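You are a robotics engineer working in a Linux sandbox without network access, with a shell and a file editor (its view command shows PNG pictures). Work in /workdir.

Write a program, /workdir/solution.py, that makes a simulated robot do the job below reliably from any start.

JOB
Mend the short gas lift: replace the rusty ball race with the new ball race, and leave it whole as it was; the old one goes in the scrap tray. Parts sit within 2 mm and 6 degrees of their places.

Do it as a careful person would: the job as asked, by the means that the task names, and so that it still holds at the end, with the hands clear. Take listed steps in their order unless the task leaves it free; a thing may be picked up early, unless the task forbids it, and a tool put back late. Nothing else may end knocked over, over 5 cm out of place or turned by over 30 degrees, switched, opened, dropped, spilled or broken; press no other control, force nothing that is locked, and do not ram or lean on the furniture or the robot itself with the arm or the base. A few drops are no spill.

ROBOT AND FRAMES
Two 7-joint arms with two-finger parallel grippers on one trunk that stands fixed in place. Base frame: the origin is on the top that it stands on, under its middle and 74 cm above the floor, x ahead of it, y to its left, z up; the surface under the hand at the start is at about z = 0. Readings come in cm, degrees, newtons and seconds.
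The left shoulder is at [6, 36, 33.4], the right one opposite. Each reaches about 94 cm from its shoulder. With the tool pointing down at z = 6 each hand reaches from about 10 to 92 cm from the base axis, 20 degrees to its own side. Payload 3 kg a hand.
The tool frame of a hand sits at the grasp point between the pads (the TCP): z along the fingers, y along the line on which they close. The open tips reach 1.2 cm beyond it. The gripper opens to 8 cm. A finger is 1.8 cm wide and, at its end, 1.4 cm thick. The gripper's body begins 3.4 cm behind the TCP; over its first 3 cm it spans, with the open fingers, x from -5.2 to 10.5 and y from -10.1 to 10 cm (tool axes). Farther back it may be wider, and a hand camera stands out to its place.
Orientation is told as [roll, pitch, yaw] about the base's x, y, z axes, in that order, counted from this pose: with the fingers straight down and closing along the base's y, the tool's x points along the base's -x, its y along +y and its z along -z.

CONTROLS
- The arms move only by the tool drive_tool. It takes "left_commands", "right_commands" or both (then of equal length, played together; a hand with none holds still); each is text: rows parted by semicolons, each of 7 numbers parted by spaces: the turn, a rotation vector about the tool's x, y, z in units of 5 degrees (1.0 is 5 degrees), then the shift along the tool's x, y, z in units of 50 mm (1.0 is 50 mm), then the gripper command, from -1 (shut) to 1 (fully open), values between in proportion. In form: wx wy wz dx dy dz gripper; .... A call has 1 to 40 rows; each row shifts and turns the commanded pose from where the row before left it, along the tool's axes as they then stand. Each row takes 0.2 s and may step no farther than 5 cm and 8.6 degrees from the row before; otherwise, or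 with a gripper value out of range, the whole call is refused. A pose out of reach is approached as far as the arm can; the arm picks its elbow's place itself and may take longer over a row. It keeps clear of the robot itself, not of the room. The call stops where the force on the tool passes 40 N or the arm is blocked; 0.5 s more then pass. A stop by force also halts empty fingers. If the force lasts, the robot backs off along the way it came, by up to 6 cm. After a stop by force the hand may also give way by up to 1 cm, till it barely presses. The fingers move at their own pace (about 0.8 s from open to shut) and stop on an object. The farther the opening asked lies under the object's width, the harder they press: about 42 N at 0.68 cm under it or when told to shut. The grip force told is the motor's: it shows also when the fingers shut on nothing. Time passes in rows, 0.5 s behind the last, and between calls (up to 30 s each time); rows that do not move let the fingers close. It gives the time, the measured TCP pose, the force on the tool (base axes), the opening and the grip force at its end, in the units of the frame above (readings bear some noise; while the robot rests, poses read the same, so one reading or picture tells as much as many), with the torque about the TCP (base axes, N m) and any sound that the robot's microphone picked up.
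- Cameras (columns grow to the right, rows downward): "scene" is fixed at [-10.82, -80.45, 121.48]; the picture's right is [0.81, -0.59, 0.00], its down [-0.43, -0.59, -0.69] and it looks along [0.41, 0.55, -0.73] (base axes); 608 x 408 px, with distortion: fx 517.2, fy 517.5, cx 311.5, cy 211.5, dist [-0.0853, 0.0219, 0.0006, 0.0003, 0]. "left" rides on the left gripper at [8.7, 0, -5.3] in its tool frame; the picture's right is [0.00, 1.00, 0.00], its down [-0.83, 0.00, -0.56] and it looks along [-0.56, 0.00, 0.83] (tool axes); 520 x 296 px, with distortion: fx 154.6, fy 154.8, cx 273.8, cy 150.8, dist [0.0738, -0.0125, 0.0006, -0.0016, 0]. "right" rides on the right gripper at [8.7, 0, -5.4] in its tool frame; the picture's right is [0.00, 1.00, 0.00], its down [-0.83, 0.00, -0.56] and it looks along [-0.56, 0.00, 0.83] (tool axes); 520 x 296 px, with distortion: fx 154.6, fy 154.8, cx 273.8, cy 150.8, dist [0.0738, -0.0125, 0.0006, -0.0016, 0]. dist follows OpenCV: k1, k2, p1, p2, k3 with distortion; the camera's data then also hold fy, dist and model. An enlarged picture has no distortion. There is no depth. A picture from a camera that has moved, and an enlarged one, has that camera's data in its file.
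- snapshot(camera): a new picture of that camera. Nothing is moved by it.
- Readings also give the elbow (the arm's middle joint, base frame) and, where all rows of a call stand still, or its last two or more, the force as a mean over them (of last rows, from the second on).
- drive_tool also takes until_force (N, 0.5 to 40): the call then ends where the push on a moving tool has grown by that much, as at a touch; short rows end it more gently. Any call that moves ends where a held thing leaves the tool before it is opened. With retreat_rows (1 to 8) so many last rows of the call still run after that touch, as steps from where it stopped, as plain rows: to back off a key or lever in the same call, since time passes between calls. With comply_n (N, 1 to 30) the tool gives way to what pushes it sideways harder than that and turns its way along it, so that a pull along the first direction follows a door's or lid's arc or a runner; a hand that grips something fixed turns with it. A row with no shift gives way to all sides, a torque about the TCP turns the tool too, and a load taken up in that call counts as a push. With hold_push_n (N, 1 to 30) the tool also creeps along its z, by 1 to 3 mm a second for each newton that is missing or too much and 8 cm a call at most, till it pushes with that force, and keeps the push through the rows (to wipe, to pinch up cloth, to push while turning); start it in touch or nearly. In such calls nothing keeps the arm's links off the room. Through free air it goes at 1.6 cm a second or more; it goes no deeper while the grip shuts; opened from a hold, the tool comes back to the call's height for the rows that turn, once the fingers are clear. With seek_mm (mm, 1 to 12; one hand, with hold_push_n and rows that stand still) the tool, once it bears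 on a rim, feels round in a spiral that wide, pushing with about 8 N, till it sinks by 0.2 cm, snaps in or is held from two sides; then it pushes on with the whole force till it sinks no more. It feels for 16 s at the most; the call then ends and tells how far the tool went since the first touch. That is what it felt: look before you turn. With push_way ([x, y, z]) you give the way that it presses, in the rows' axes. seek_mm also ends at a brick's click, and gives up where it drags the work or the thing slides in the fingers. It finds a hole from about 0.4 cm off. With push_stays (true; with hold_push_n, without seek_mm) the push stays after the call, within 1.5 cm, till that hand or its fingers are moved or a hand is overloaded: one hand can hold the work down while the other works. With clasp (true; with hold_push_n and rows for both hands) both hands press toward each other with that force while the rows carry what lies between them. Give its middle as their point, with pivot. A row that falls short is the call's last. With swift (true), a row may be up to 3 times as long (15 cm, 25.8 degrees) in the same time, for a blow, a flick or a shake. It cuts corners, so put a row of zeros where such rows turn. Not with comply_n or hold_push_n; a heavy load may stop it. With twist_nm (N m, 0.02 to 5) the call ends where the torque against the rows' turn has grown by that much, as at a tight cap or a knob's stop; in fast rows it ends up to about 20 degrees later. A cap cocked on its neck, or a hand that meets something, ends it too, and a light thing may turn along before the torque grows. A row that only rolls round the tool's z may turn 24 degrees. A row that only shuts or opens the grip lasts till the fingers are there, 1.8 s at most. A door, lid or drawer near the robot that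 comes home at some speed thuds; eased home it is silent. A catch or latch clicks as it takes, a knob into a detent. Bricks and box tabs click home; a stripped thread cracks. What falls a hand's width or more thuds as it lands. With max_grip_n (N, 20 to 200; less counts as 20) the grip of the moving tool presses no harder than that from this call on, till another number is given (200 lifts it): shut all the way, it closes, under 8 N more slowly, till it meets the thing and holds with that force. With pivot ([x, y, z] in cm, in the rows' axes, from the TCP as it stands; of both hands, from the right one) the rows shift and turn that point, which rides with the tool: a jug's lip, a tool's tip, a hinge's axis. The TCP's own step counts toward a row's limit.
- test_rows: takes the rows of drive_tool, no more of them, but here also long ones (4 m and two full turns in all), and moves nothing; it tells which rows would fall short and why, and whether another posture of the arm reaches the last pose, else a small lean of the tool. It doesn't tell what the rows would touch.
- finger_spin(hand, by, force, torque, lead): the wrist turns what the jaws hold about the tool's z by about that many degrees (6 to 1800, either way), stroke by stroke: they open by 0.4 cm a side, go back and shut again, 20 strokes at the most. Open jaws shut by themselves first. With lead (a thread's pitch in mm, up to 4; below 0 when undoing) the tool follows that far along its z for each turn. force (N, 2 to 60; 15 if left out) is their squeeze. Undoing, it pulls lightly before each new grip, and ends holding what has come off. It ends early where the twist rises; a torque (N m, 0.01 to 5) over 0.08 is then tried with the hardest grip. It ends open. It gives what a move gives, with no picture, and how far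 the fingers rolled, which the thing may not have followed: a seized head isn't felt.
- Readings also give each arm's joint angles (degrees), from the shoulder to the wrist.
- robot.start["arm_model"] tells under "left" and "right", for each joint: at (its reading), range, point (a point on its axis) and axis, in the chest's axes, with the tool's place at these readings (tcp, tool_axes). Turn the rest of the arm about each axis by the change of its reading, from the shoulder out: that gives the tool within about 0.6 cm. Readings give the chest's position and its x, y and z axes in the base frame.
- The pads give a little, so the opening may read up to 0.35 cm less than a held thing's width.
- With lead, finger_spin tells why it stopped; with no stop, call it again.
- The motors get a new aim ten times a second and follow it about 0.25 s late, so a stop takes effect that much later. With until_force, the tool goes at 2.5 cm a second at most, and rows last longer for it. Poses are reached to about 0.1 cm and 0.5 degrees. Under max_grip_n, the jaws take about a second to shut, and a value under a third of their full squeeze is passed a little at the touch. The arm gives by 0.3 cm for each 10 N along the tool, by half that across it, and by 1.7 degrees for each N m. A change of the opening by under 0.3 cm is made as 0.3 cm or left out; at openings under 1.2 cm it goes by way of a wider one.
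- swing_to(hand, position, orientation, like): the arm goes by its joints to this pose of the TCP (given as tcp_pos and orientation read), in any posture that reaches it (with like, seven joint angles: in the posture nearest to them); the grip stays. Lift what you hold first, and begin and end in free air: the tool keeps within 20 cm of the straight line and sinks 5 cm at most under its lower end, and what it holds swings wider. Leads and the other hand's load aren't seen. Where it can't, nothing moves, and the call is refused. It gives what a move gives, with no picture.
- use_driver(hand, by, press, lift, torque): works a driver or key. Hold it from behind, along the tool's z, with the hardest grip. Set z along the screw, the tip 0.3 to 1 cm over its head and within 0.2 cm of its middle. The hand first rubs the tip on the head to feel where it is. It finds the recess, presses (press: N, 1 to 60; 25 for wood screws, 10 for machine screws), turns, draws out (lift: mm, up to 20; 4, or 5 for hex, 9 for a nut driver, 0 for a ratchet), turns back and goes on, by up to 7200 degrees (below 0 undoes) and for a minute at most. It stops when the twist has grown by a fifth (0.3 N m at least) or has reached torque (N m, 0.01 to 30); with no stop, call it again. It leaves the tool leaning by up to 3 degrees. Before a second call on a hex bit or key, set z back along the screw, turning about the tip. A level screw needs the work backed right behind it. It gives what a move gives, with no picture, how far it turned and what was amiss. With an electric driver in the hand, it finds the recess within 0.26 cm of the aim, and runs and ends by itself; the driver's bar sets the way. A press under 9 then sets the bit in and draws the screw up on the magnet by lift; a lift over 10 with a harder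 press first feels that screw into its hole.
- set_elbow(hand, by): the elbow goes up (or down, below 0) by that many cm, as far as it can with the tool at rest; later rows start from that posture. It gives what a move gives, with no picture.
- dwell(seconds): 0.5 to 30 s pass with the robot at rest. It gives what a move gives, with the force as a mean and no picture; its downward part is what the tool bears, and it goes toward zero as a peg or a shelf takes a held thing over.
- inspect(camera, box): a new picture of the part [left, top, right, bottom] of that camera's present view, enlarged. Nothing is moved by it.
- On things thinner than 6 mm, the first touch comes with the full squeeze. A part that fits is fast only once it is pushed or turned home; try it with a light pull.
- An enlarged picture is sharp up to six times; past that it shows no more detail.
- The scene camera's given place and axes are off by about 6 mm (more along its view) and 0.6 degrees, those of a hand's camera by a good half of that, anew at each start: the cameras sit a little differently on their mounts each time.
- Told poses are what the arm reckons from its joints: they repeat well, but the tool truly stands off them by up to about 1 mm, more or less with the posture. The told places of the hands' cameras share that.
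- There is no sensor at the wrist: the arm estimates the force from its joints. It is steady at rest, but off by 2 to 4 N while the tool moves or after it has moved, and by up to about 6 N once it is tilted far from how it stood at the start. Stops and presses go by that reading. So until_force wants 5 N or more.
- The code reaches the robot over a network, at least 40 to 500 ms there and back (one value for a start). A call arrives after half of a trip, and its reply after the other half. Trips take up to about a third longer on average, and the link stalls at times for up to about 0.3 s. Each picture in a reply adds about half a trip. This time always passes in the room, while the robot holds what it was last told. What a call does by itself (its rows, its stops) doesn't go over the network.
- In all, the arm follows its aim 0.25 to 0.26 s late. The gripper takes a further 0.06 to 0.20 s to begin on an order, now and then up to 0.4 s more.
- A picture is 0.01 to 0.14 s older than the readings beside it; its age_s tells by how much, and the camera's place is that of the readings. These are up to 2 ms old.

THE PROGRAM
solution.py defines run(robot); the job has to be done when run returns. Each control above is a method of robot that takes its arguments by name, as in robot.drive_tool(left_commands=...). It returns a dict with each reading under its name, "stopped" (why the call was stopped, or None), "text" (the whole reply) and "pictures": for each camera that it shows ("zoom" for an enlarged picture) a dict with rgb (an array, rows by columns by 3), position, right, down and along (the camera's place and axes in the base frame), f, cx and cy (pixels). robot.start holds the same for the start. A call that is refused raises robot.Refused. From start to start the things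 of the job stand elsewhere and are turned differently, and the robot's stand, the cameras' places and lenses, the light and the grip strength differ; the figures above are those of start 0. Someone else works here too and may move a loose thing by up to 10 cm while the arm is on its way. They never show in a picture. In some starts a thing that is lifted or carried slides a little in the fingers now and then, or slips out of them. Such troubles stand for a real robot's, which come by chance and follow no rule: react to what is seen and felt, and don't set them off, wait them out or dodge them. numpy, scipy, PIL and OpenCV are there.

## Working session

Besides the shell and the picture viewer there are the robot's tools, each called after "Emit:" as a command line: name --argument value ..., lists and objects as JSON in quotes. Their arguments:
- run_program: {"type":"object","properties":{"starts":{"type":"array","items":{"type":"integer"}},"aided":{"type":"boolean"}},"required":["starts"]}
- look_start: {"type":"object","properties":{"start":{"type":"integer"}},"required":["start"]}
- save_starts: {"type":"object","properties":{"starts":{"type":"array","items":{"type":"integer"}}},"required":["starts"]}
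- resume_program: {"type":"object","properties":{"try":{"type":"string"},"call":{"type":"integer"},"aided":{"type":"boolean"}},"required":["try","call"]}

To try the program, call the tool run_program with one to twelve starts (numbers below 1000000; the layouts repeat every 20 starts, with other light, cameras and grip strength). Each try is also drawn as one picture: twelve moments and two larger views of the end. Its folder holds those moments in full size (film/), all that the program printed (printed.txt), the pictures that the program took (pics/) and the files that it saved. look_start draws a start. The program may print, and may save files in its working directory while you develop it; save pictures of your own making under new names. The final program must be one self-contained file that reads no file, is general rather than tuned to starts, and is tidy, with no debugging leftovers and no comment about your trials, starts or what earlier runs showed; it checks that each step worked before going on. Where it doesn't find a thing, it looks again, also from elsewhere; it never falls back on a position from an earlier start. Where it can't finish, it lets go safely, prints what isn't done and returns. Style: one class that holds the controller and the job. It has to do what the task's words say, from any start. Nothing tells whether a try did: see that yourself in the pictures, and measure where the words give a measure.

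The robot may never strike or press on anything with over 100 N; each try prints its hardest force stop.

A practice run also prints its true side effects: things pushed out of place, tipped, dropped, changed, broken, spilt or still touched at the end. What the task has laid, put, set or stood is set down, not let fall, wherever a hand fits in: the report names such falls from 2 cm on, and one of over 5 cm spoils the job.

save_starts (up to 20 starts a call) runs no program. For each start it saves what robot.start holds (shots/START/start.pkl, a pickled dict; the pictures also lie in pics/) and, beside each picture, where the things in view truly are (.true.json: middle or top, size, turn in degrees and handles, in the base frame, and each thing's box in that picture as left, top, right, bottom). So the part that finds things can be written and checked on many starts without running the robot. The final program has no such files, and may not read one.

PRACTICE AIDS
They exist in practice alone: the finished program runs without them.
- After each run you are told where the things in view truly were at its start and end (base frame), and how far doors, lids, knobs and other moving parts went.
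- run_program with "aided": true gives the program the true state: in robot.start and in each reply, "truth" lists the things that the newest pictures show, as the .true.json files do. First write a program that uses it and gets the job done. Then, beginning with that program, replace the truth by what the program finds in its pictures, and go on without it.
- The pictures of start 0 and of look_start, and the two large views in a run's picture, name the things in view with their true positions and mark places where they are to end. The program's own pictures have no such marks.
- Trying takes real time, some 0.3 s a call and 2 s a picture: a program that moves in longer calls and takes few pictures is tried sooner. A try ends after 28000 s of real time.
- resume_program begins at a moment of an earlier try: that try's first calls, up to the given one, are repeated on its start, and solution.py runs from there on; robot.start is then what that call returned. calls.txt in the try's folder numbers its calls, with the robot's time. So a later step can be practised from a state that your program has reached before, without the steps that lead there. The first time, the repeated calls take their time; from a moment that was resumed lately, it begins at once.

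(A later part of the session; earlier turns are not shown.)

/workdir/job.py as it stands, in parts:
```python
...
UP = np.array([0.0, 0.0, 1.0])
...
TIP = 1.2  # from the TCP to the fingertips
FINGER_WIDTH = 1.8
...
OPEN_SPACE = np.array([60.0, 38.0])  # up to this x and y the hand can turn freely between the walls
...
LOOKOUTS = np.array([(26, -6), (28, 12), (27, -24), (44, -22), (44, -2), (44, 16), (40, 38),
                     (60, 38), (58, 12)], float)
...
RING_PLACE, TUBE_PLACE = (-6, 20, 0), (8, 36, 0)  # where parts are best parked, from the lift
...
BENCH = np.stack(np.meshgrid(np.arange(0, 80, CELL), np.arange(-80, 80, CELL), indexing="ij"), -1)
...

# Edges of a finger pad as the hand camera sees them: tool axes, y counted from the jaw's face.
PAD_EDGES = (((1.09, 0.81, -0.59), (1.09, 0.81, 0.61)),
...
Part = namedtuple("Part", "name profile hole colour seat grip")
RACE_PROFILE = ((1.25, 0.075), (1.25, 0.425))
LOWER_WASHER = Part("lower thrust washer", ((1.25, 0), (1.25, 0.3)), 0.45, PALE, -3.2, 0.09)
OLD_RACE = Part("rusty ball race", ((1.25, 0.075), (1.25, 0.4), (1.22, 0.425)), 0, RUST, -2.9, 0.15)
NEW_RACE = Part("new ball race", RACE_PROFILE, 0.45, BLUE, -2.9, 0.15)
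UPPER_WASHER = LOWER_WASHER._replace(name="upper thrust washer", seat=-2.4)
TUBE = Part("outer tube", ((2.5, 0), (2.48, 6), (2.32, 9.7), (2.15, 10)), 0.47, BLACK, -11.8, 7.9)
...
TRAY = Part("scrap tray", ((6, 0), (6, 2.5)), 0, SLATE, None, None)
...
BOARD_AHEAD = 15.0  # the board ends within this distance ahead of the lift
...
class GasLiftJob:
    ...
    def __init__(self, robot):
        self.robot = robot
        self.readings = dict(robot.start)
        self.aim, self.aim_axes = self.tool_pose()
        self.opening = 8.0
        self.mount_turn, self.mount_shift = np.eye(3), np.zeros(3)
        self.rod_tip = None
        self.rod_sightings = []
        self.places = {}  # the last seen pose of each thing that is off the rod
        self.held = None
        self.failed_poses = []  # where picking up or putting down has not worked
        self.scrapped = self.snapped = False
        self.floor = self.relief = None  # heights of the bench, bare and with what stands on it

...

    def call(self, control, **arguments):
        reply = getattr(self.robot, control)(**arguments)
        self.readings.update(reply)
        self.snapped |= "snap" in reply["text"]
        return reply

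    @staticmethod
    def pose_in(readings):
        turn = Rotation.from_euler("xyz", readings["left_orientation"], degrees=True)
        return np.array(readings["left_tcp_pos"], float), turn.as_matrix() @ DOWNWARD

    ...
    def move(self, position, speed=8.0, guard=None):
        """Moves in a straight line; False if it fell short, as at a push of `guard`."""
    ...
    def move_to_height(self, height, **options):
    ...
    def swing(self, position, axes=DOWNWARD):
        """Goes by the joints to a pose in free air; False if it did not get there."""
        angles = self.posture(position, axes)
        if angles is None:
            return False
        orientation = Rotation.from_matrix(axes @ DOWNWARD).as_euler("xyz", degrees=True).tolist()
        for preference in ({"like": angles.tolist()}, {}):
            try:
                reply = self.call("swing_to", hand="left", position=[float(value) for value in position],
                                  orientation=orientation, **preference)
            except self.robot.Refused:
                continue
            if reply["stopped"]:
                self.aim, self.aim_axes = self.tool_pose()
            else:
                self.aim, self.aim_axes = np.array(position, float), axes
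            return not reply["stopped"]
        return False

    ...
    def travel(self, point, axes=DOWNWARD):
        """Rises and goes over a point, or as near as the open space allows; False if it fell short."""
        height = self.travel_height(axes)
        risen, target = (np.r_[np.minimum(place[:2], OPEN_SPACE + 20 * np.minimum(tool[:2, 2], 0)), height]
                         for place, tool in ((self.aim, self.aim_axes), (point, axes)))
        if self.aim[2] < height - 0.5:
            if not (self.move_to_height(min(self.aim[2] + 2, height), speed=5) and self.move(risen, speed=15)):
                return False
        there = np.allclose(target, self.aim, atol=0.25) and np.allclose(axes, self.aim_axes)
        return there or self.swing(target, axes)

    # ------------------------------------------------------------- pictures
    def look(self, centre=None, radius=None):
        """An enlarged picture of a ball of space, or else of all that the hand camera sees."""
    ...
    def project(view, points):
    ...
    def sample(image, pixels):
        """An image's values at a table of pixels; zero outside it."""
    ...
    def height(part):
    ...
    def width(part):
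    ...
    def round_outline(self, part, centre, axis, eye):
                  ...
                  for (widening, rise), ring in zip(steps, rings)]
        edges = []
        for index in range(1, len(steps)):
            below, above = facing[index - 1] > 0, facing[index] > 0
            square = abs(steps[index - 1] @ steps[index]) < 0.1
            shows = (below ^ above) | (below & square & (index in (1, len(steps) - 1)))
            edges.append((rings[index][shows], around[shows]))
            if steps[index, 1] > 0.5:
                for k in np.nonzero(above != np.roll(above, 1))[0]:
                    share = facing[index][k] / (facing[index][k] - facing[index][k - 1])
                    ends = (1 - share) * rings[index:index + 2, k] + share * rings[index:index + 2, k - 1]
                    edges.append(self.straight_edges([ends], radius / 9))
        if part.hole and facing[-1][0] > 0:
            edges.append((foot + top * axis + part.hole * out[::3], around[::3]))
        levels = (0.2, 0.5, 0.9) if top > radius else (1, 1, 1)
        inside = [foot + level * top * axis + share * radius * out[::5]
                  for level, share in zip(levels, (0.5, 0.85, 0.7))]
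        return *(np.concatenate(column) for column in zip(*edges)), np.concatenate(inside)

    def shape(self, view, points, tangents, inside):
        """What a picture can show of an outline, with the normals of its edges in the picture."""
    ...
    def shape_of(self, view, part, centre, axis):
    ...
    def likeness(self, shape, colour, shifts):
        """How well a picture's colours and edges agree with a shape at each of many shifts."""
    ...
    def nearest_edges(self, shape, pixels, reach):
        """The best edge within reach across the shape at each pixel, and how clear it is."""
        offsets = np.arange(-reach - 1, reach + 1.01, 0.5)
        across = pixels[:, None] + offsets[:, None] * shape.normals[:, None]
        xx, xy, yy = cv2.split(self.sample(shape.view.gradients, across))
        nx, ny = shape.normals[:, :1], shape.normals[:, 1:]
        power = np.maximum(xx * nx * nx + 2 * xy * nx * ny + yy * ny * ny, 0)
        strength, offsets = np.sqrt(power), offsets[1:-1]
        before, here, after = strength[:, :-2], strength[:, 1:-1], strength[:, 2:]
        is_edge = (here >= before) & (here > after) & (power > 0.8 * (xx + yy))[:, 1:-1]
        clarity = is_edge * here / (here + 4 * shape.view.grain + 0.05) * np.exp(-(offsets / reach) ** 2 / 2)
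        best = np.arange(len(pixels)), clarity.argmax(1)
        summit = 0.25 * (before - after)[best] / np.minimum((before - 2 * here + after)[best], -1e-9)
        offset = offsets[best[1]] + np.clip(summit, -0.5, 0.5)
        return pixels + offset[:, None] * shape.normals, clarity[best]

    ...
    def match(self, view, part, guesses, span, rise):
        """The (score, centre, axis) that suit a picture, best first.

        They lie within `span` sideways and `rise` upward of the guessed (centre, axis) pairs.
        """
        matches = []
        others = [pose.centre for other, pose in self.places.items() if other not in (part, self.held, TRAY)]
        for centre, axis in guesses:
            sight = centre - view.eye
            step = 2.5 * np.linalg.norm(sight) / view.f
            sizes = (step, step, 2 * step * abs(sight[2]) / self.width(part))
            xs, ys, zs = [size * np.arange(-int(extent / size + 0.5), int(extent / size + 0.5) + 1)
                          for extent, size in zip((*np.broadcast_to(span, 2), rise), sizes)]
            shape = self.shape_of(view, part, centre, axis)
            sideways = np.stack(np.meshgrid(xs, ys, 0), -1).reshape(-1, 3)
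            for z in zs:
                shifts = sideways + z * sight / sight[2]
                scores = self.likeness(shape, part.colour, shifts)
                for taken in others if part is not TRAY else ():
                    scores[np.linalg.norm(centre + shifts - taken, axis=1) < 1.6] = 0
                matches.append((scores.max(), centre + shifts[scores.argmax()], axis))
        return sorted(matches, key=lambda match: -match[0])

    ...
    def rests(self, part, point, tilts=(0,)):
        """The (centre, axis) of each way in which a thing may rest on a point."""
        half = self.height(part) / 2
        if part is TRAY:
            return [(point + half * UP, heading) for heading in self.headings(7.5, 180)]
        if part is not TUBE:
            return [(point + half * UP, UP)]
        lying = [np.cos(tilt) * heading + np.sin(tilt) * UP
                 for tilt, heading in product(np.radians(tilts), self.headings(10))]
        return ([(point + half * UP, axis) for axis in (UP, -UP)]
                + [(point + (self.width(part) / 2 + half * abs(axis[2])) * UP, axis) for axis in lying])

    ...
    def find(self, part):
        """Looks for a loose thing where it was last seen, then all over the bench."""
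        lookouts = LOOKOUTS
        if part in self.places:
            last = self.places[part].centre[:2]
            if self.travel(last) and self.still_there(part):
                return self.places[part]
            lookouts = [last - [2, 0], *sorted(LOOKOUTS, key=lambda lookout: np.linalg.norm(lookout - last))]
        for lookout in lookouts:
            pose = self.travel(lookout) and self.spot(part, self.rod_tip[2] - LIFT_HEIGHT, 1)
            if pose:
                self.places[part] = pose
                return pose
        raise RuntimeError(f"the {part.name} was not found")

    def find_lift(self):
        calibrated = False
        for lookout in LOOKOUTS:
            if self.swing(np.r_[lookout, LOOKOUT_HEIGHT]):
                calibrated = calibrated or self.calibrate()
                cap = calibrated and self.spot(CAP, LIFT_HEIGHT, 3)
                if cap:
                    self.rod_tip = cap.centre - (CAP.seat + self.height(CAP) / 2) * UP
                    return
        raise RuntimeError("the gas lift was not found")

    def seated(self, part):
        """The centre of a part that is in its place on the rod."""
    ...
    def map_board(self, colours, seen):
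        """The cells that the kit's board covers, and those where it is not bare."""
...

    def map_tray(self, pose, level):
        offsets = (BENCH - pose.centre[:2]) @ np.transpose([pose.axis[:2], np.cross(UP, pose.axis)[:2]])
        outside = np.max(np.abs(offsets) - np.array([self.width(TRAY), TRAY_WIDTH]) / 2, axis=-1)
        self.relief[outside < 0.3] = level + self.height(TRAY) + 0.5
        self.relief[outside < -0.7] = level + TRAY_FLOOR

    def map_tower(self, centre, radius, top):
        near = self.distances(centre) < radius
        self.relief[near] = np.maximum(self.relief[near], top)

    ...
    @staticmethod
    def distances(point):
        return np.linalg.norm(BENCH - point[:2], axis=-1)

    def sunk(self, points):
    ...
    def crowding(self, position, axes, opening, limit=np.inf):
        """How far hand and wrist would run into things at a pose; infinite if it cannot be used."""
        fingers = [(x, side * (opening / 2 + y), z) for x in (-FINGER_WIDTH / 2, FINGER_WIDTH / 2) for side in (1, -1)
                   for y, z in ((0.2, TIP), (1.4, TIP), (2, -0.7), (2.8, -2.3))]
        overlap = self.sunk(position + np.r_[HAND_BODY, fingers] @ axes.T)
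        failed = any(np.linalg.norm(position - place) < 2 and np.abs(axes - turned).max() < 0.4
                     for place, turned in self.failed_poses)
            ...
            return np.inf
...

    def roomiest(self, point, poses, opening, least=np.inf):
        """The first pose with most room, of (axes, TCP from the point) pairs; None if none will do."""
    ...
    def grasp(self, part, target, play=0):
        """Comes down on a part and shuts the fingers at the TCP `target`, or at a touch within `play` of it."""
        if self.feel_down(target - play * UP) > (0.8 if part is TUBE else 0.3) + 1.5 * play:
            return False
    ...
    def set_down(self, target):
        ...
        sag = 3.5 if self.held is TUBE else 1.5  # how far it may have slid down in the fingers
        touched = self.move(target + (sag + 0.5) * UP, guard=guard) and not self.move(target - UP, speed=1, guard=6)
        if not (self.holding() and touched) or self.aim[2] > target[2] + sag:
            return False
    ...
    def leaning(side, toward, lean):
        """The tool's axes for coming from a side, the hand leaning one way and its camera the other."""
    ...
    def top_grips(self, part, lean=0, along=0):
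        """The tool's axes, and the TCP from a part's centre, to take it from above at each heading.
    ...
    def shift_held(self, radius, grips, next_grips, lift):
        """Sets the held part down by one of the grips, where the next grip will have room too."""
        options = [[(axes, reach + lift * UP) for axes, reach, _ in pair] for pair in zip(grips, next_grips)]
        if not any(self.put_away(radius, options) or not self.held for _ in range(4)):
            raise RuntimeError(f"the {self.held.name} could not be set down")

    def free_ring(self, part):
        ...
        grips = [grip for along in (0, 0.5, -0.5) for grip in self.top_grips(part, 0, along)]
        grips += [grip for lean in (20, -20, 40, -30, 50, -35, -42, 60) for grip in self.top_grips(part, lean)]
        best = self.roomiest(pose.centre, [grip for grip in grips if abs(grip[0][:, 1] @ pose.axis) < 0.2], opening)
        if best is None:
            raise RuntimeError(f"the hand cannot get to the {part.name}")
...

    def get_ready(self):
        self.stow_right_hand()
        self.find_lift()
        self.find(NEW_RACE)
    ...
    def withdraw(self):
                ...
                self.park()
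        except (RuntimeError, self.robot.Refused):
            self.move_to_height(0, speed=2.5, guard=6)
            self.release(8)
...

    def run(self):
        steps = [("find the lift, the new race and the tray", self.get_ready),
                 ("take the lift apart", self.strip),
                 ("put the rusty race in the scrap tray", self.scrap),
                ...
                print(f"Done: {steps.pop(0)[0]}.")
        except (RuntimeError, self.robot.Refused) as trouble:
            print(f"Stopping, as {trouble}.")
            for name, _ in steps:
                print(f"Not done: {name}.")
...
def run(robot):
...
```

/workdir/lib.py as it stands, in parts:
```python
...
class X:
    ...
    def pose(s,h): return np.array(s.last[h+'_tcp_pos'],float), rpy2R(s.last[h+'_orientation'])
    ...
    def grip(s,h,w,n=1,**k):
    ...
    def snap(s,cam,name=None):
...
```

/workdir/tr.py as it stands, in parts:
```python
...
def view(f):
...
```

```bash
cd /workdir && cp job.py job_v4.py && python - <<'E'
s=open('job.py').read()
def rep(a,b):
    global s
    assert s.count(a)==1,(s.count(a),a)
    s=s.replace(a,b)
rep('''        risen, target = (np.r_[np.minimum(place[:2], OPEN_SPACE + 20 * np.minimum(tool[:2, 2], 0)), height]
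                         for place, tool in ((self.aim, self.aim_axes), (point, axes)))
        if self.aim[2] < height - 0.5:
            if not (self.move_to_height(min(self.aim[2] + 2, height), speed=5) and self.move(risen, speed=15)):
                return False
''','''        risen, target = (
            np.r_[np.minimum(place[:2], OPEN_SPACE + 20 * np.minimum(tool[:2, 2], 0)), height]
            for place, tool in ((self.aim, self.aim_axes), (point, axes)))
        if self.aim[2] < height - 0.5:
            lifted = self.move_to_height(min(self.aim[2] + 2, height), speed=5)
            if not (lifted and self.move(risen, speed=15)):
                return False
''')
rep('''        clarity = is_edge * here / (here + 4 * shape.view.grain + 0.05) * np.exp(-(offsets / reach) ** 2 / 2)
''','''        nearness = np.exp(-(offsets / reach) ** 2 / 2)
        clarity = is_edge * here / (here + 4 * shape.view.grain + 0.05) * nearness
''')
rep('''        others = [pose.centre for other, pose in self.places.items() if other not in (part, self.held, TRAY)]
''','''        others = [pose.centre for other, pose in self.places.items()
                  if part is not TRAY and other not in (part, self.held, TRAY)]
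''')
rep("for taken in others if part is not TRAY else ():","for taken in others:")
rep('''            lookouts = [last - [2, 0], *sorted(LOOKOUTS, key=lambda lookout: np.linalg.norm(lookout - last))]
''','''            lookouts = [last - [2, 0], *LOOKOUTS[np.linalg.norm(LOOKOUTS - last, axis=1).argsort()]]
''')
rep('''        fingers = [(x, side * (opening / 2 + y), z) for x in (-FINGER_WIDTH / 2, FINGER_WIDTH / 2) for side in (1, -1)
                   for y, z in ((0.2, TIP), (1.4, TIP), (2, -0.7), (2.8, -2.3))]
''','''        fingers = [(x * FINGER_WIDTH, side * (opening / 2 + y), z)
                   for x, side, (y, z) in product((-0.5, 0.5), (1, -1), FINGER_OUTLINE)]
''')
rep('''# Edges of a finger pad''','''# Points on a finger: how far out from the jaw's face, and along the tool's z.
FINGER_OUTLINE = ((0.2, TIP), (1.4, TIP), (2, -0.7), (2.8, -2.3))

# Edges of a finger pad''')
rep('''        """Comes down on a part and shuts the fingers at the TCP `target`, or at a touch within `play` of it."""
''','''        """Comes down on a part and grips it with the TCP at `target`, or at a touch within `play`."""
''')
rep('''        touched = self.move(target + (sag + 0.5) * UP, guard=guard) and not self.move(target - UP, speed=1, guard=6)
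''','''        touched = (self.move(target + (sag + 0.5) * UP, guard=guard)
                   and not self.move(target - UP, speed=1, guard=6))
''')
rep('''        options = [[(axes, reach + lift * UP) for axes, reach, _ in pair] for pair in zip(grips, next_grips)]
''','''        options = [[(axes, reach + lift * UP) for axes, reach, _ in pair]
                   for pair in zip(grips, next_grips)]
''')
rep('''        grips += [grip for lean in (20, -20, 40, -30, 50, -35, -42, 60) for grip in self.top_grips(part, lean)]
        best = self.roomiest(pose.centre, [grip for grip in grips if abs(grip[0][:, 1] @ pose.axis) < 0.2], opening)
''','''        for lean in (20, -20, 40, -30, 50, -35, -42, 60):
            grips += self.top_grips(part, lean)
        across_rim = [grip for grip in grips if abs(grip[0][:, 1] @ pose.axis) < 0.2]
        best = self.roomiest(pose.centre, across_rim, opening)
''')
rep('''RACE_PROFILE = ((1.25, 0.075), (1.25, 0.425))
''','')
rep('Part("new ball race", RACE_PROFILE,','Part("new ball race", ((1.25, 0.075), (1.25, 0.425)),')
rep('''    def call(self, control, **arguments):
''','''    def call(self, control, **arguments):
        """Works one of the robot's controls, keeping its readings and listening for the cap's snap."""
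''')
rep('''    def pose_in(readings):
''','''    def pose_in(readings):
        """The left TCP and the tool's axes, as columns, in a set of readings."""
''')
rep('''    def find_lift(self):
''','''    def find_lift(self):
        """Looks for the lift's red cap from one lookout after another, which gives the rod's tip."""
''')
rep('''    def map_tray(self, pose, level):
''','''    def map_tray(self, pose, level):
        """Enters the tray's rim and floor in the map."""
''')
rep('''    def map_tower(self, centre, radius, top):
''','''    def map_tower(self, centre, radius, top):
        """Enters an upright round thing in the map."""
''')
rep('''    def distances(point):
''','''    def distances(point):
        """How far each cell of the map lies from a point."""
''')
rep('''    def get_ready(self):
''','''    def get_ready(self):
        """Clears the way and makes sure that all is at hand before the lift is touched."""
''')
rep('''    def run(self):
''','''    def run(self):
        """Works through the steps and tells which of them are done."""
''')
rep('''        except (RuntimeError, self.robot.Refused) as trouble:
            print(f"Stopping, as {trouble}.")
''','''        except self.troubles as trouble:
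            print(f"Stopping: {trouble}.")
''')
rep('''        except (RuntimeError, self.robot.Refused):
            self.move_to_height(0''','''        except self.troubles:
            self.move_to_height(0''')
rep('''        self.robot = robot
''','''        self.robot = robot
        self.troubles = (RuntimeError, ValueError, robot.Refused)
''')
open('job.py','w').write(s)
E
awk 'length>104{print FNR": "length": "$0}' job.py; python -c "import job; print('ok')"
```

```text
196: 105:                 reply = self.call("swing_to", hand="left", position=[float(value) for value in position],
342: 106:                     ends = (1 - share) * rings[index:index + 2, k] + share * rings[index:index + 2, k - 1]
375: 105:             share = self.sample(coloured, self.project(view, shape.inside + shifts[batch, None])).mean(1)
455: 108:         starts = [match[1:] for match in self.match(view, part, guesses, span, rise)[:3] if match[0] > 0.15]
463: 108:             score = self.likeness(self.shape_of(view, part, centre, axis), part.colour, np.zeros((1, 3)))[0]
526: 105:             if score > 0.1 and len(tried) < 3 and all(np.linalg.norm(centre - old) > 5 for old in tried):
580: 105:         expected = min([len(stack)] + [index for index, part in enumerate(stack) if part in self.places])
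603: 105:         board, on_board = self.map_board(colours, seen & (BENCH[..., 0] < self.rod_tip[0] + BOARD_AHEAD))
643: 105:         upright = (bright & (bright_behind > 0.25 * seen_behind) & (BENCH[..., 0] > 20)).astype(np.uint8)
697: 105:         straight_wrist = angles[5] < (2 if abs(angles[4]) < 10 else 15)  # awkward, and feels force badly
886: 105:         ways = sorted((across, -across), key=lambda way: way @ (pose.centre - self.rod_tip - TUBE_PLACE))
906: 105:         return self.leaning(side, end * axis, lean), (3.0 * end if lean else 0) * axis + 0.5 * side, lean
1020: 105:         """Pushes the held part down the rod, harder each time that it sticks; True once it is seated."""
ok
```

```bash
cd /workdir && awk 'length>100{print FNR": "$0}' job.py
```

```text
105:         """Works one of the robot's controls, keeping its readings and listening for the cap's snap."""
185:         fit = least_squares(error, np.clip(guess, low + 1, high - 1), bounds=(low, high), max_nfev=30)
196:                 reply = self.call("swing_to", hand="left", position=[float(value) for value in position],
219:         """Rises and goes over a point, or as near as the open space allows; False if it fell short."""
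251:         return self.mount_turn @ [lens["right"], lens["down"], lens["along"]] @ sight + self.mount_shift
266:             gradients=np.dstack([xx, xy, yy]), grain=grain, slants=cv2.GaussianBlur(slants, (0, 0), 2))
313:             levels = (centre + out + 0.15 * inward + 1.2 * UP, centre + out + 0.3 * inward - 1.2 * UP)
342:                     ends = (1 - share) * rings[index:index + 2, k] + share * rings[index:index + 2, k - 1]
375:             share = self.sample(coloured, self.project(view, shape.inside + shifts[batch, None])).mean(1)
378:                 seen = self.sample(view.slants, self.project(view, shape.points + shifts[batch, None]))
395:         summit = 0.25 * (before - after)[best] / np.minimum((before - 2 * here + after)[best], -1e-9)
455:         starts = [match[1:] for match in self.match(view, part, guesses, span, rise)[:3] if match[0] > 0.15]
456:         starts += [(centre, -axis) for centre, axis in starts if part is TUBE and abs(axis[2]) < 0.7]
463:             score = self.likeness(self.shape_of(view, part, centre, axis), part.colour, np.zeros((1, 3)))[0]
519:                 + [(point + (self.width(part) / 2 + half * abs(axis[2])) * UP, axis) for axis in lying])
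524:         matches = self.match(self.look(point, 13), part, self.rests(part, point)[::2], (12, 20), rise)
526:             if score > 0.1 and len(tried) < 3 and all(np.linalg.norm(centre - old) > 5 for old in tried):
550:         """Looks for the lift's red cap from one lookout after another, which gives the rod's tip."""
579:         """Goes over the lift and tells its uppermost part, out of this stack, and that part's pose."""
580:         expected = min([len(stack)] + [index for index, part in enumerate(stack) if part in self.places])
603:         board, on_board = self.map_board(colours, seen & (BENCH[..., 0] < self.rod_tip[0] + BOARD_AHEAD))
637:         """The cells where the dark table is not bare, and the heights of the walls and the leaflet."""
642:         bright_behind, seen_behind = (np.cumsum(mask[::-1], axis=0)[::-1] for mask in (bright, seen))
643:         upright = (bright & (bright_behind > 0.25 * seen_behind) & (BENCH[..., 0] > 20)).astype(np.uint8)
651:         offsets = (BENCH - pose.centre[:2]) @ np.transpose([pose.axis[:2], np.cross(UP, pose.axis)[:2]])
697:         straight_wrist = angles[5] < (2 if abs(angles[4]) < 10 else 15)  # awkward, and feels force badly
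701:         """The first pose with most room, of (axes, TCP from the point) pairs; None if none will do."""
718:         left, right = (self.robot.start["arm_model"][hand]["point"][0] for hand in ("left", "right"))
761:         """Comes down on a part and grips it with the TCP at `target`, or at a touch within `play`."""
782:         """Grips a loose part with the TCP at `reach` from its centre; by feel if it may be hidden."""
845:         """The tool's axes for coming from a side, the hand leaning one way and its camera the other."""
868:         """Picks up a ring that is hemmed in or lies askew as best it can, and lays it in the open."""
879:             self.shift_held(self.width(part) / 2 + 1.3, self.top_grips(part, np.clip(lean, -25, 45)),
886:         ways = sorted((across, -across), key=lambda way: way @ (pose.centre - self.rod_tip - TUBE_PLACE))
906:         return self.leaning(side, end * axis, lean), (3.0 * end if lean else 0) * axis + 0.5 * side, lean
978:         """Runs the nearly shut fingers down along the rod, so that a ring that hangs on it drops."""
984:         """Rocks the half-lifted tube a little, so that a washer that clings in it stays on the rod."""
989:         """The held part's centre from the TCP, in line with its hole; None if it sits too crooked."""
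1020:         """Pushes the held part down the rod, harder each time that it sticks; True once it is seated."""
1089:         """Lays the held rusty race in the middle of the tray, the fingers opening along its length."""
```

```bash
cd /workdir && python - <<'E'
s=open('job.py').read()
def rep(a,b):
    global s
    assert s.count(a)==1,(s.count(a),a)
    s=s.replace(a,b)
rep("Works one of the robot's controls, keeping its readings and listening for the cap's snap.","Works one of the robot's controls, keeps the readings and listens for the cap's snap.")
rep('''        fit = least_squares(error, np.clip(guess, low + 1, high - 1), bounds=(low, high), max_nfev=30)
''','''        guess = np.clip(guess, low + 1, high - 1)
        fit = least_squares(error, guess, bounds=(low, high), max_nfev=30)
''')
rep('''                reply = self.call("swing_to", hand="left", position=[float(value) for value in position],
''','''                reply = self.call("swing_to", hand="left", position=position.tolist(),
''')
rep("self.aim, self.aim_axes = np.array(position, float), axes","self.aim, self.aim_axes = position, axes")
rep("Rises and goes over a point, or as near as the open space allows; False if it fell short.","Rises and goes over a point, or as near as the walls allow; False if it fell short.")
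rep('''        return self.mount_turn @ [lens["right"], lens["down"], lens["along"]] @ sight + self.mount_shift
''','''        told_axes = [lens["right"], lens["down"], lens["along"]]
        return self.mount_turn @ told_axes @ sight + self.mount_shift
''')
rep('''            gradients=np.dstack([xx, xy, yy]), grain=grain, slants=cv2.GaussianBlur(slants, (0, 0), 2))
''','''            gradients=np.dstack([xx, xy, yy]), grain=grain,
            slants=cv2.GaussianBlur(slants, (0, 0), 2))
''')
rep('''            levels = (centre + out + 0.15 * inward + 1.2 * UP, centre + out + 0.3 * inward - 1.2 * UP)
            middle = min(levels, key=lambda point: inward @ (point - eye) / (eye - point)[2])
''','''            rim = centre + out + 0.15 * inward + 1.2 * UP
            foot = centre + out + 0.3 * inward - 1.2 * UP
            middle = min(rim, foot, key=lambda point: inward @ (point - eye) / (eye - point)[2])
''')
rep('''                for k in np.nonzero(above != np.roll(above, 1))[0]:
                    share = facing[index][k] / (facing[index][k] - facing[index][k - 1])
                    ends = (1 - share) * rings[index:index + 2, k] + share * rings[index:index + 2, k - 1]
''','''                wall = rings[index:index + 2]
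                for k in np.nonzero(above != np.roll(above, 1))[0]:
                    share = facing[index][k] / (facing[index][k] - facing[index][k - 1])
                    ends = (1 - share) * wall[:, k] + share * wall[:, k - 1]
''')
rep('''            share = self.sample(coloured, self.project(view, shape.inside + shifts[batch, None])).mean(1)
''','''            pixels = self.project(view, shape.inside + shifts[batch, None])
            share = self.sample(coloured, pixels).mean(1)
''')
rep('''                seen = self.sample(view.slants, self.project(view, shape.points + shifts[batch, None]))
                scores[batch] = share * (seen * slants).sum(2).mean(1)
''','''                pixels = self.project(view, shape.points + shifts[batch, None])
                scores[batch] = share * (self.sample(view.slants, pixels) * slants).sum(2).mean(1)
''')
rep('''        summit = 0.25 * (before - after)[best] / np.minimum((before - 2 * here + after)[best], -1e-9)
''','''        bend = np.minimum((before - 2 * here + after)[best], -1e-9)
        summit = 0.25 * (before - after)[best] / bend
''')
rep('''        starts = [match[1:] for match in self.match(view, part, guesses, span, rise)[:3] if match[0] > 0.15]
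        starts += [(centre, -axis) for centre, axis in starts if part is TUBE and abs(axis[2]) < 0.7]
''','''        matches = self.match(view, part, guesses, span, rise)
        starts = [(centre, axis) for score, centre, axis in matches[:3] if score > 0.15]
        if part is TUBE:  # lying, it looks much the same either way round
            starts += [(centre, -axis) for centre, axis in starts if abs(axis[2]) < 0.7]
''')
rep('''            score = self.likeness(self.shape_of(view, part, centre, axis), part.colour, np.zeros((1, 3)))[0]
''','''            shape = self.shape_of(view, part, centre, axis)
            score = self.likeness(shape, part.colour, np.zeros((1, 3)))[0]
''')
rep('''        half = self.height(part) / 2
        if part is TRAY:
''','''        half, radius = self.height(part) / 2, self.width(part) / 2
        if part is TRAY:
''')
rep("+ [(point + (self.width(part) / 2 + half * abs(axis[2])) * UP, axis) for axis in lying])","+ [(point + (radius + half * abs(axis[2])) * UP, axis) for axis in lying])")
rep('''        matches = self.match(self.look(point, 13), part, self.rests(part, point)[::2], (12, 20), rise)
        for score, centre, _ in matches:
            if score > 0.1 and len(tried) < 3 and all(np.linalg.norm(centre - old) > 5 for old in tried):
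''','''        view = self.look(point, 13)
        for score, centre, _ in self.match(view, part, self.rests(part, point)[::2], (12, 20), rise):
            elsewhere = all(np.linalg.norm(centre - old) > 5 for old in tried)
            if score > 0.1 and len(tried) < 3 and elsewhere:
''')
rep("Looks for the lift's red cap from one lookout after another, which gives the rod's tip.","Finds the rod's tip by the red cap on it, from one lookout after another.")
rep("Goes over the lift and tells its uppermost part, out of this stack, and that part's pose.","Goes over the lift and tells which part of this stack is uppermost, and its pose.")
rep('''        expected = min([len(stack)] + [index for index, part in enumerate(stack) if part in self.places])
''','''        off_rod = [index for index, part in enumerate(stack) if part in self.places]
        expected = min(off_rod, default=len(stack))
''')
rep('''        board, on_board = self.map_board(colours, seen & (BENCH[..., 0] < self.rod_tip[0] + BOARD_AHEAD))
''','''        near = BENCH[..., 0] < self.rod_tip[0] + BOARD_AHEAD
        board, on_board = self.map_board(colours, seen & near)
''')
rep("The cells where the dark table is not bare, and the heights of the walls and the leaflet.","The cells where the dark table is not bare, and the heights of walls and leaflet.")
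rep('''        bright_behind, seen_behind = (np.cumsum(mask[::-1], axis=0)[::-1] for mask in (bright, seen))
        upright = (bright & (bright_behind > 0.25 * seen_behind) & (BENCH[..., 0] > 20)).astype(np.uint8)
        upright = cv2.morphologyEx(upright, cv2.MORPH_OPEN, np.ones((3, 9), np.uint8))
''','''        bright_behind, seen_behind = (mask[::-1].cumsum(0)[::-1] for mask in (bright, seen))
        upright = np.uint8(bright & (bright_behind > 0.25 * seen_behind) & (BENCH[..., 0] > 20))
        upright = cv2.morphologyEx(upright, cv2.MORPH_OPEN, np.ones((3, 9), np.uint8))
''')
rep('''        offsets = (BENCH - pose.centre[:2]) @ np.transpose([pose.axis[:2], np.cross(UP, pose.axis)[:2]])
''','''        axes = np.column_stack([pose.axis, np.cross(UP, pose.axis)])
        offsets = (BENCH - pose.centre[:2]) @ axes[:2]
''')
rep('''        straight_wrist = angles[5] < (2 if abs(angles[4]) < 10 else 15)  # awkward, and feels force badly
''','''        straight_wrist = angles[5] < (2 if abs(angles[4]) < 10 else 15)  # it feels force badly
''')
rep("The first pose with most room, of (axes, TCP from the point) pairs; None if none will do.","The first of these (axes, TCP from the point) with most room; None if none will do.")
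rep('''        left, right = (self.robot.start["arm_model"][hand]["point"][0] for hand in ("left", "right"))
''','''        arms = self.robot.start["arm_model"]
        left, right = arms["left"]["point"][0], arms["right"]["point"][0]
''')
rep("Comes down on a part and grips it with the TCP at `target`, or at a touch within `play`.","Comes down on a part and grips it at the TCP `target`, or at a touch within `play`.")
rep("Grips a loose part with the TCP at `reach` from its centre; by feel if it may be hidden.","Grips a loose part with the TCP at `reach` from its centre; by feel if it is hidden.")
rep("The tool's axes for coming from a side, the hand leaning one way and its camera the other.","The tool's axes for coming from a side, leaning toward a way, the camera away from it.")
rep("Picks up a ring that is hemmed in or lies askew as best it can, and lays it in the open.","Picks up a ring that is hemmed in or lies askew, and lays it in the open.")
rep('''            self.shift_held(self.width(part) / 2 + 1.3, self.top_grips(part, np.clip(lean, -25, 45)),
                            self.top_grips(part), self.height(part) / 2)
''','''            grips, next_grips = self.top_grips(part, np.clip(lean, -25, 45)), self.top_grips(part)
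            self.shift_held(self.width(part) / 2 + 1.3, grips, next_grips, self.height(part) / 2)
''')
rep('''        ways = sorted((across, -across), key=lambda way: way @ (pose.centre - self.rod_tip - TUBE_PLACE))
''','''        astray = pose.centre - self.rod_tip - TUBE_PLACE
        ways = sorted((across, -across), key=lambda way: way @ astray)
''')
rep('''        return self.leaning(side, end * axis, lean), (3.0 * end if lean else 0) * axis + 0.5 * side, lean
''','''        along = 3.0 * end if lean else 0
        return self.leaning(side, end * axis, lean), along * axis + 0.5 * side, lean
''')
rep("Runs the nearly shut fingers down along the rod, so that a ring that hangs on it drops.","Runs the nearly shut fingers down the rod, so that a ring that hangs on it drops.")
rep("Rocks the half-lifted tube a little, so that a washer that clings in it stays on the rod.","Rocks the half-lifted tube a little, so that a washer clinging in it stays behind.")
rep("The held part's centre from the TCP, in line with its hole; None if it sits too crooked.","The held part's centre from the TCP, in line with its hole; None if it is too crooked.")
rep("Pushes the held part down the rod, harder each time that it sticks; True once it is seated.","Pushes the held part down the rod, harder each time it sticks; True once it is seated.")
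rep("Lays the held rusty race in the middle of the tray, the fingers opening along its length.","Lays the held rusty race in the tray's middle, the fingers opening along its length.")
open('job.py','w').write(s)
E
awk 'length>100{print FNR": "length": "$0}' job.py; python -c "import job; print('ok')"; grep -n "self.swing(" job.py; grep -n "self.aim\b *[-+]=\|self.aim\[.*\] *=[^=]" job.py; cat stress.py
```

```text
535: 101:         for score, centre, _ in self.match(view, part, self.rests(part, point)[::2], (12, 20), rise):
ok
230:        return there or self.swing(target, axes)
564:            if self.swing(np.r_[lookout, LOOKOUT_HEIGHT]):


# ---- forced drops, to practise recovery (never part of the final program) ----
RATE = {'outer tube': 0.25}; OTHER_RATE = 0.0; MAX_DROPS = 1
class Stress(Debug):
    drops = 0
    def call(self, control, **k):
        if not hasattr(self, 'rng'): self.rng = np.random.default_rng(int(self.robot.start['pictures']['scene']['rgb'].sum()))
        if self.held and self.drops < MAX_DROPS and self.readings['left_grip_width'] > 1 and self.opening == 0 and not set(k) & {'until_force', 'hold_push_n', 'pivot'}:
            rows = None
            if control == 'drive_tool':
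                rows = [np.array(r.split(), float) for r in k['left_commands'].split(';')]
                if not np.abs(rows)[:, :6].any(): rows = None
            elif control == 'swing_to' and np.allclose(k['orientation'], self.readings['left_orientation'], atol=2):
                way = np.array(k['position']) - self.aim; n = int(np.linalg.norm(way) / 3) + 1
                rows = [np.r_[0, 0, 0, way @ self.aim_axes / n / 5, -1]] * n
            if rows and (self.held is not TUBE or control == 'swing_to' or np.linalg.norm(self.aim[:2] - self.rod_tip[:2]) > 3) and self.rng.random() < RATE.get(self.held.name, OTHER_RATE) * (0.2 * len(rows) + 0.5):
                at = int(self.rng.integers(len(rows))); rows = [r.copy() for r in rows[:at + 2]]
                for r in rows[at:]: r[6] = min((self.width(self.held) + 1) / 4 - 1, 1)
                self.drops += 1
                super().call('drive_tool', left_commands=';'.join(' '.join('%.5f' % v for v in r) for r in rows))
                self.log('FORCED DROP', self.held.name, self.readings['left_tcp_pos'])
                if np.linalg.norm(self.tool_pose()[0] - self.rod_tip) < 2 or self.tool_pose()[0][2] < 11.5 * (self.held is TUBE) or (self.held is TUBE and self.tool_pose()[0][2] < 23):
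                    super().call('drive_tool', left_commands='0 0 0 0 0 -0.5 %.3f' % rows[-1][6])
                r = super().call('drive_tool', left_commands='0 0 0 0 0 0 -1')
                r['stopped'] = 'the held thing left the tool'
                return r
        return super().call(control, **k)
    def take_off(self, part, trim):
        if QUICK and self.drops and part is UPPER_WASHER: raise RuntimeError('the practice ends here')
        return super().take_off(part, trim)
QUICK = True
def run(robot):
    try:
        Stress(robot).run()
    except Exception:
        import traceback; print(traceback.format_exc())
    print('\n' * 2600)
```

```bash
cd /workdir && python - <<'E'
s=open('job.py').read()
a='''        view = self.look(point, 13)
        for score, centre, _ in self.match(view, part, self.rests(part, point)[::2], (12, 20), rise):
'''
b='''        view, anyhow = self.look(point, 13), self.rests(part, point)[::2]
        for score, centre, _ in self.match(view, part, anyhow, (12, 20), rise):
'''
assert a in s
s=s.replace(a,b.replace('anyhow','rests'))
open('job.py','w').write(s)
E
awk 'length>100' job.py; cat job.py dbg.py stress.py > solution.py; sed -i 's/^QUICK = True/QUICK = False/' solution.py; cat lg.sh
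```

```text
#!/bin/bash
# lg.sh RUN : the noteworthy lines of a run
for d in runs/$1*; do echo "== $d"; grep -v '^$' $d/printed.txt | grep -v ' fit v\| drive .* q [-0-9 ]* *\({.*}\)\? *\(TOUCH\)\? *\(heard: pop\|heard: snap\)\?$\| swing .* q [-0-9 ]*$\|is on the rod\|^Done\|^Not done\|slipped out\|nofit\|calibrated True\|scan v00[579]' | sed 's/stopped in row [0-9]* (left hand)://; s/; the commanded pose is now the measured one//' | cut -c1-200; done
```

Emit:
run_program --starts '[321,322,323,324,325,326,327,330,334,335]' --aided true

```text
start 321: the program ran to its end; ended at 488 s after 307 calls; force stops 0; side effects: none; picture: runs/043_start321/film.png
truly, at the start (base frame, cm): new ball race middle [24.0, -9.0, 2.0], turned -90.0 degrees; outer tube middle [32.0, -22.0, 15.5], turned -90.0 degrees; nylon washer middle [32.0, -22.0, 20.6], turned -90.0 degrees; end washer middle [32.0, -22.0, 21.0], turned -90.0 degrees; retaining cap middle [32.0, -22.0, 22.0], turned -90.0 degrees; lift scrap top [35.0, 0.0, 1.3], turned -90.0 degrees; gas lift leaflet middle [59.5, -26.7, 13.3], turned -86.0 degrees; clamped gas spring middle [32.0, -22.0, 11.6], turned -90.0 degrees; gas lift kit board middle [32.0, -22.0, 1.3], turned -90.0 degrees
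truly, at the end (base frame, cm): outer tube middle [32.0, -22.0, 15.5], turned -90.0 degrees; nylon washer middle [32.0, -22.0, 20.6], turned -91.0 degrees; end washer middle [32.0, -22.0, 21.0], turned -76.0 degrees; retaining cap middle [32.0, -22.0, 22.0], turned -103.0 degrees; rusty ball race middle [35.5, 0.0, 1.6], turned -90.0 degrees; lift scrap top [35.0, 0.0, 1.3], turned -90.0 degrees; scrap tray middle [35.0, 0.0, 2.2], turned -90.0 degrees

start 322: the program ran to its end; ended at 652 s after 361 calls; force stops 0; side effects: none; picture: runs/043_start322/film.png
truly, at the start (base frame, cm): new ball race middle [24.0, -9.0, 2.0], turned -90.0 degrees; outer tube middle [32.0, -22.0, 15.5], turned -90.0 degrees; nylon washer middle [32.0, -22.0, 20.6], turned -90.0 degrees; end washer middle [32.0, -22.0, 21.0], turned -90.0 degrees; retaining cap middle [32.0, -22.0, 22.0], turned -90.0 degrees; lift scrap top [35.0, 0.0, 1.3], turned -90.0 degrees; gas lift leaflet middle [58.2, -26.4, 13.3], turned -92.0 degrees
truly, at the end (base frame, cm): outer tube middle [32.1, -22.0, 15.5], turned 75.0 degrees; nylon washer middle [32.0, -22.0, 20.6], turned 113.0 degrees; end washer middle [32.0, -22.0, 21.0], turned -90.0 degrees; retaining cap middle [32.0, -22.0, 22.0], turned -90.0 degrees; rusty ball race middle [35.5, 1.1, 1.6], turned -90.0 degrees; lift scrap top [35.2, 1.2, 1.3], turned -95.0 degrees; scrap tray middle [35.2, 1.2, 2.2], turned -95.0 degrees

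start 323: the program ran to its end; ended at 249 s after 133 calls; force stops 0; side effects: none; picture: runs/043_start323/film.png
truly, at the start (base frame, cm): new ball race middle [24.0, -9.0, 2.0], turned -90.0 degrees; outer tube middle [32.0, -22.0, 15.5], turned -90.0 degrees; nylon washer middle [32.0, -22.0, 20.6], turned -90.0 degrees; end washer middle [32.0, -22.0, 21.0], turned -90.0 degrees; retaining cap middle [32.0, -22.0, 22.0], turned -90.0 degrees; lift scrap top [35.0, 0.0, 1.3], turned -90.0 degrees; gas lift leaflet middle [59.7, -30.1, 13.3], turned -93.0 degrees; scrap tray middle [35.0, 0.0, 2.2], turned -90.0 degrees; clamped gas spring middle [32.0, -22.0, 11.6], turned -90.0 degrees
truly, at the end (base frame, cm): rubber bumper middle [32.0, -22.0, 18.5], turned -91.0 degrees; new ball race middle [24.0, -9.0, 2.0], turned -90.0 degrees; outer tube middle [29.8, 23.6, 2.5], turned 95.0 degrees; retaining cap middle [25.4, -2.1, 1.7], turned -90.0 degrees; lift scrap top [35.0, 0.0, 1.3], turned -90.0 degrees; clamped gas spring middle [32.0, -22.0, 11.6], turned -90.0 degrees; gas lift kit board middle [32.0, -22.0, 1.3], turned -90.0 degrees; scrap tray middle [35.0, 0.0, 2.2], turned -90.0 degrees; gas lift leaflet middle [59.7, -30.1, 13.3], turned -93.0 degrees

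start 324: the program ran to its end; ended at 1015 s after 542 calls; force stops 1, the hardest at 40 N; side effects: none; picture: runs/043_start324/film.png
truly, at the start (base frame, cm): new ball race middle [24.0, -9.0, 2.0], turned -90.0 degrees; outer tube middle [32.0, -22.0, 15.5], turned -90.0 degrees; nylon washer middle [32.0, -22.0, 20.6], turned -90.0 degrees; end washer middle [32.0, -22.0, 21.0], turned -90.0 degrees; retaining cap middle [32.0, -22.0, 22.0], turned -90.0 degrees; lift scrap top [35.0, 0.0, 1.3], turned -90.0 degrees; gas lift leaflet middle [59.9, -16.9, 13.3], turned -96.0 degrees
truly, at the end (base frame, cm): outer tube middle [32.1, -22.0, 15.5], turned 46.0 degrees; nylon washer middle [32.0, -22.0, 20.6], turned -60.0 degrees; end washer middle [32.0, -22.0, 21.0], turned -90.0 degrees; retaining cap middle [32.0, -22.0, 22.0], turned -90.0 degrees; rusty ball race middle [35.5, 0.1, 1.6], turned -78.0 degrees; lift scrap top [35.0, 0.0, 1.3], turned -90.0 degrees; scrap tray middle [35.0, 0.0, 2.2], turned -90.0 degrees

start 325: the program ran to its end; ended at 647 s after 343 calls; force stops 0; side effects: none; picture: runs/043_start325/film.png
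truly, at the start (base frame, cm): new ball race middle [24.0, -4.0, 2.0], turned -90.0 degrees; outer tube middle [32.0, -17.0, 15.5], turned -90.0 degrees; nylon washer middle [32.0, -17.0, 20.6], turned -90.0 degrees; end washer middle [32.0, -17.0, 21.0], turned -90.0 degrees; retaining cap middle [32.0, -17.0, 22.0], turned -90.0 degrees; lift scrap top [35.0, 5.0, 1.3], turned -90.0 degrees
truly, at the end (base frame, cm): outer tube middle [32.0, -17.0, 15.5], turned -1.0 degrees; rusty ball race middle [35.5, 4.9, 1.6], turned -90.0 degrees; lift scrap top [35.0, 5.0, 1.3], turned -90.0 degrees; scrap tray middle [35.0, 5.0, 2.2], turned -90.0 degrees; teal t-shirt middle [14.2, -93.0, 5.1], its own corners (two of the hem, then the upper outer ends) [[16.9, -83.4, 0.2], [15.0, -88.2, 0.1], [4.6, -83.3, 1.3], [9.5, -84.9, 0.5]], the middle of its top edge [14.4, -96.5, 9.0], 12% lying open

start 326: the program ran to its end; ended at 532 s after 332 calls; force stops 0; side effects: none; picture: runs/043_start326/film.png
truly, at the start (base frame, cm): new ball race middle [24.0, -9.0, 2.0], turned -90.0 degrees; outer tube middle [32.0, -22.0, 15.5], turned -90.0 degrees; nylon washer middle [32.0, -22.0, 20.6], turned -90.0 degrees; end washer middle [32.0, -22.0, 21.0], turned -90.0 degrees; retaining cap middle [32.0, -22.0, 22.0], turned -90.0 degrees; lift scrap top [35.0, 0.0, 1.3], turned -90.0 degrees; gas lift leaflet middle [59.5, -24.6, 13.3], turned -95.0 degrees; scrap tray middle [35.0, 0.0, 2.2], turned -90.0 degrees
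truly, at the end (base frame, cm): outer tube middle [32.1, -22.0, 15.5], turned -125.0 degrees; rusty ball race middle [35.3, -0.8, 1.6], turned -69.0 degrees; lift scrap top [34.9, -0.8, 1.3], turned -92.0 degrees; scrap tray middle [34.9, -0.8, 2.2], turned -92.0 degrees

start 327: the program ran to its end; ended at 448 s after 310 calls; force stops 0; side effects: none; picture: runs/043_start327/film.png
truly, at the start (base frame, cm): new ball race middle [24.0, -4.0, 2.0], turned -90.0 degrees; outer tube middle [32.0, -17.0, 15.5], turned -90.0 degrees; nylon washer middle [32.0, -17.0, 20.6], turned -90.0 degrees; end washer middle [32.0, -17.0, 21.0], turned -90.0 degrees; retaining cap middle [32.0, -17.0, 22.0], turned -90.0 degrees; lift scrap top [35.0, 5.0, 1.3], turned -90.0 degrees; scrap tray middle [35.0, 5.0, 2.2], turned -90.0 degrees
truly, at the end (base frame, cm): outer tube middle [32.0, -17.0, 15.5], turned -90.0 degrees; nylon washer middle [32.0, -17.0, 20.6], turned -73.0 degrees; end washer middle [32.0, -17.0, 21.0], turned -90.0 degrees; retaining cap middle [32.0, -17.0, 22.0], turned -90.0 degrees; rusty ball race middle [35.4, 5.0, 1.6], turned -90.0 degrees; lift scrap top [35.0, 5.0, 1.3], turned -90.0 degrees; scrap tray middle [35.0, 5.0, 2.2], turned -90.0 degrees; teal t-shirt middle [14.2, -93.0, 5.1], its own corners (two of the hem, then the upper outer ends) [[16.9, -83.4, 0.2], [15.1, -88.2, 0.1], [4.6, -83.3, 1.3], [9.5, -84.9, 0.5]], the middle of its top edge [14.5, -96.5, 9.0], 12% lying open

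start 330: the program ran to its end; ended at 227 s after 131 calls; force stops 0; side effects: none; picture: runs/043_start330/film.png
truly, at the start (base frame, cm): new ball race middle [24.0, -4.0, 2.0], turned -90.0 degrees; outer tube middle [32.0, -17.0, 15.5], turned -90.0 degrees; nylon washer middle [32.0, -17.0, 20.6], turned -90.0 degrees; end washer middle [32.0, -17.0, 21.0], turned -90.0 degrees; retaining cap middle [32.0, -17.0, 22.0], turned -90.0 degrees; lift scrap top [35.0, 5.0, 1.3], turned -90.0 degrees; gas lift leaflet middle [59.6, -26.4, 13.3], turned -87.0 degrees
truly, at the end (base frame, cm): rubber bumper middle [32.0, -16.9, 18.5], turned -90.0 degrees; new ball race middle [24.0, -4.0, 2.0], turned -90.0 degrees; outer tube middle [16.0, 10.5, 3.0], turned -99.0 degrees; nylon washer middle [25.2, -9.0, 1.1], turned -115.0 degrees; end washer middle [21.0, -0.4, 1.1], turned -90.0 degrees; retaining cap middle [25.0, 2.0, 1.7], turned -90.0 degrees; lift scrap top [38.9, 4.6, 1.3], turned -109.0 degrees; clamped gas spring middle [32.0, -17.0, 11.6], turned -90.0 degrees; gas lift kit board middle [32.0, -17.0, 1.3], turned -90.0 degrees; gas lift leaflet middle [59.6, -26.4, 13.3], turned -87.0 degrees; scrap tray middle [38.9, 4.6, 2.2], turned -109.0 degrees; teal t-shirt middle [14.2, -93.0, 5.1], its own corners (two of the hem, then the upper outer ends) [[16.9, -83.4, 0.2], [15.1, -88.2, 0.1], [4.6, -83.3, 1.3], [9.5, -84.9, 0.5]], the middle of its top edge [14.5, -96.5, 9.0], 12% lying open

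start 334: the program ran to its end; ended at 619 s after 376 calls; force stops 0; side effects: none; picture: runs/043_start334/film.png
truly, at the start (base frame, cm): new ball race middle [24.0, 1.0, 2.0], turned -90.0 degrees; outer tube middle [32.0, -12.0, 15.5], turned -90.0 degrees; nylon washer middle [32.0, -12.0, 20.6], turned -90.0 degrees; end washer middle [32.0, -12.0, 21.0], turned -90.0 degrees; retaining cap middle [32.0, -12.0, 22.0], turned -90.0 degrees; lift scrap top [32.9, 4.1, 1.3], turned -98.0 degrees; gas lift leaflet middle [60.1, -16.7, 13.3], turned -92.0 degrees
truly, at the end (base frame, cm): new ball race middle [32.0, -12.0, 19.6], turned -90.0 degrees; outer tube middle [32.0, -11.9, 15.5], turned -38.0 degrees; nylon washer middle [32.0, -12.0, 20.6], turned -91.0 degrees; end washer middle [32.0, -12.0, 21.0], turned -146.0 degrees; retaining cap middle [32.0, -12.0, 22.0], turned -90.0 degrees; rusty ball race middle [33.3, 3.9, 1.6], turned -90.0 degrees; lift scrap top [32.9, 4.1, 1.3], turned -98.0 degrees; scrap tray middle [32.9, 4.1, 2.2], turned -98.0 degrees; clamped gas spring middle [32.0, -12.0, 11.6], turned -90.0 degrees; teal t-shirt middle [14.2, -88.0, 5.1], its own corners (two of the hem, then the upper outer ends) [[16.9, -78.4, 0.2], [15.0, -83.2, 0.1], [4.6, -78.3, 1.3], [9.5, -79.9, 0.5]], the middle of its top edge [14.5, -91.5, 9.0], 12% lying open

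start 335: the program ran to its end; ended at 534 s after 305 calls; force stops 0; side effects: none; picture: runs/043_start335/film.png
truly, at the start (base frame, cm): new ball race middle [24.0, -4.0, 2.0], turned -90.0 degrees; outer tube middle [32.0, -17.0, 15.5], turned -90.0 degrees; nylon washer middle [32.0, -17.0, 20.6], turned -90.0 degrees; end washer middle [32.0, -17.0, 21.0], turned -90.0 degrees; retaining cap middle [32.0, -17.0, 22.0], turned -90.0 degrees; lift scrap top [24.9, 5.7, 1.3], turned 81.0 degrees; gas lift leaflet middle [58.8, -20.0, 13.3], turned -92.0 degrees
truly, at the end (base frame, cm): outer tube middle [32.0, -17.1, 15.5], turned -92.0 degrees; nylon washer middle [32.0, -17.0, 20.6], turned -110.0 degrees; retaining cap middle [32.0, -17.0, 22.0], turned -75.0 degrees; rusty ball race middle [25.3, 5.7, 1.6], turned -100.0 degrees; lift scrap top [24.9, 5.7, 1.3], turned 81.0 degrees; scrap tray middle [24.9, 5.7, 2.2], turned 81.0 degrees; teal t-shirt middle [14.2, -93.0, 5.1], its own corners (two of the hem, then the upper outer ends) [[16.9, -83.4, 0.2], [15.1, -88.2, 0.1], [4.6, -83.3, 1.3], [9.5, -84.9, 0.5]], the middle of its top edge [14.5, -96.5, 9.0], 12% lying open
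```

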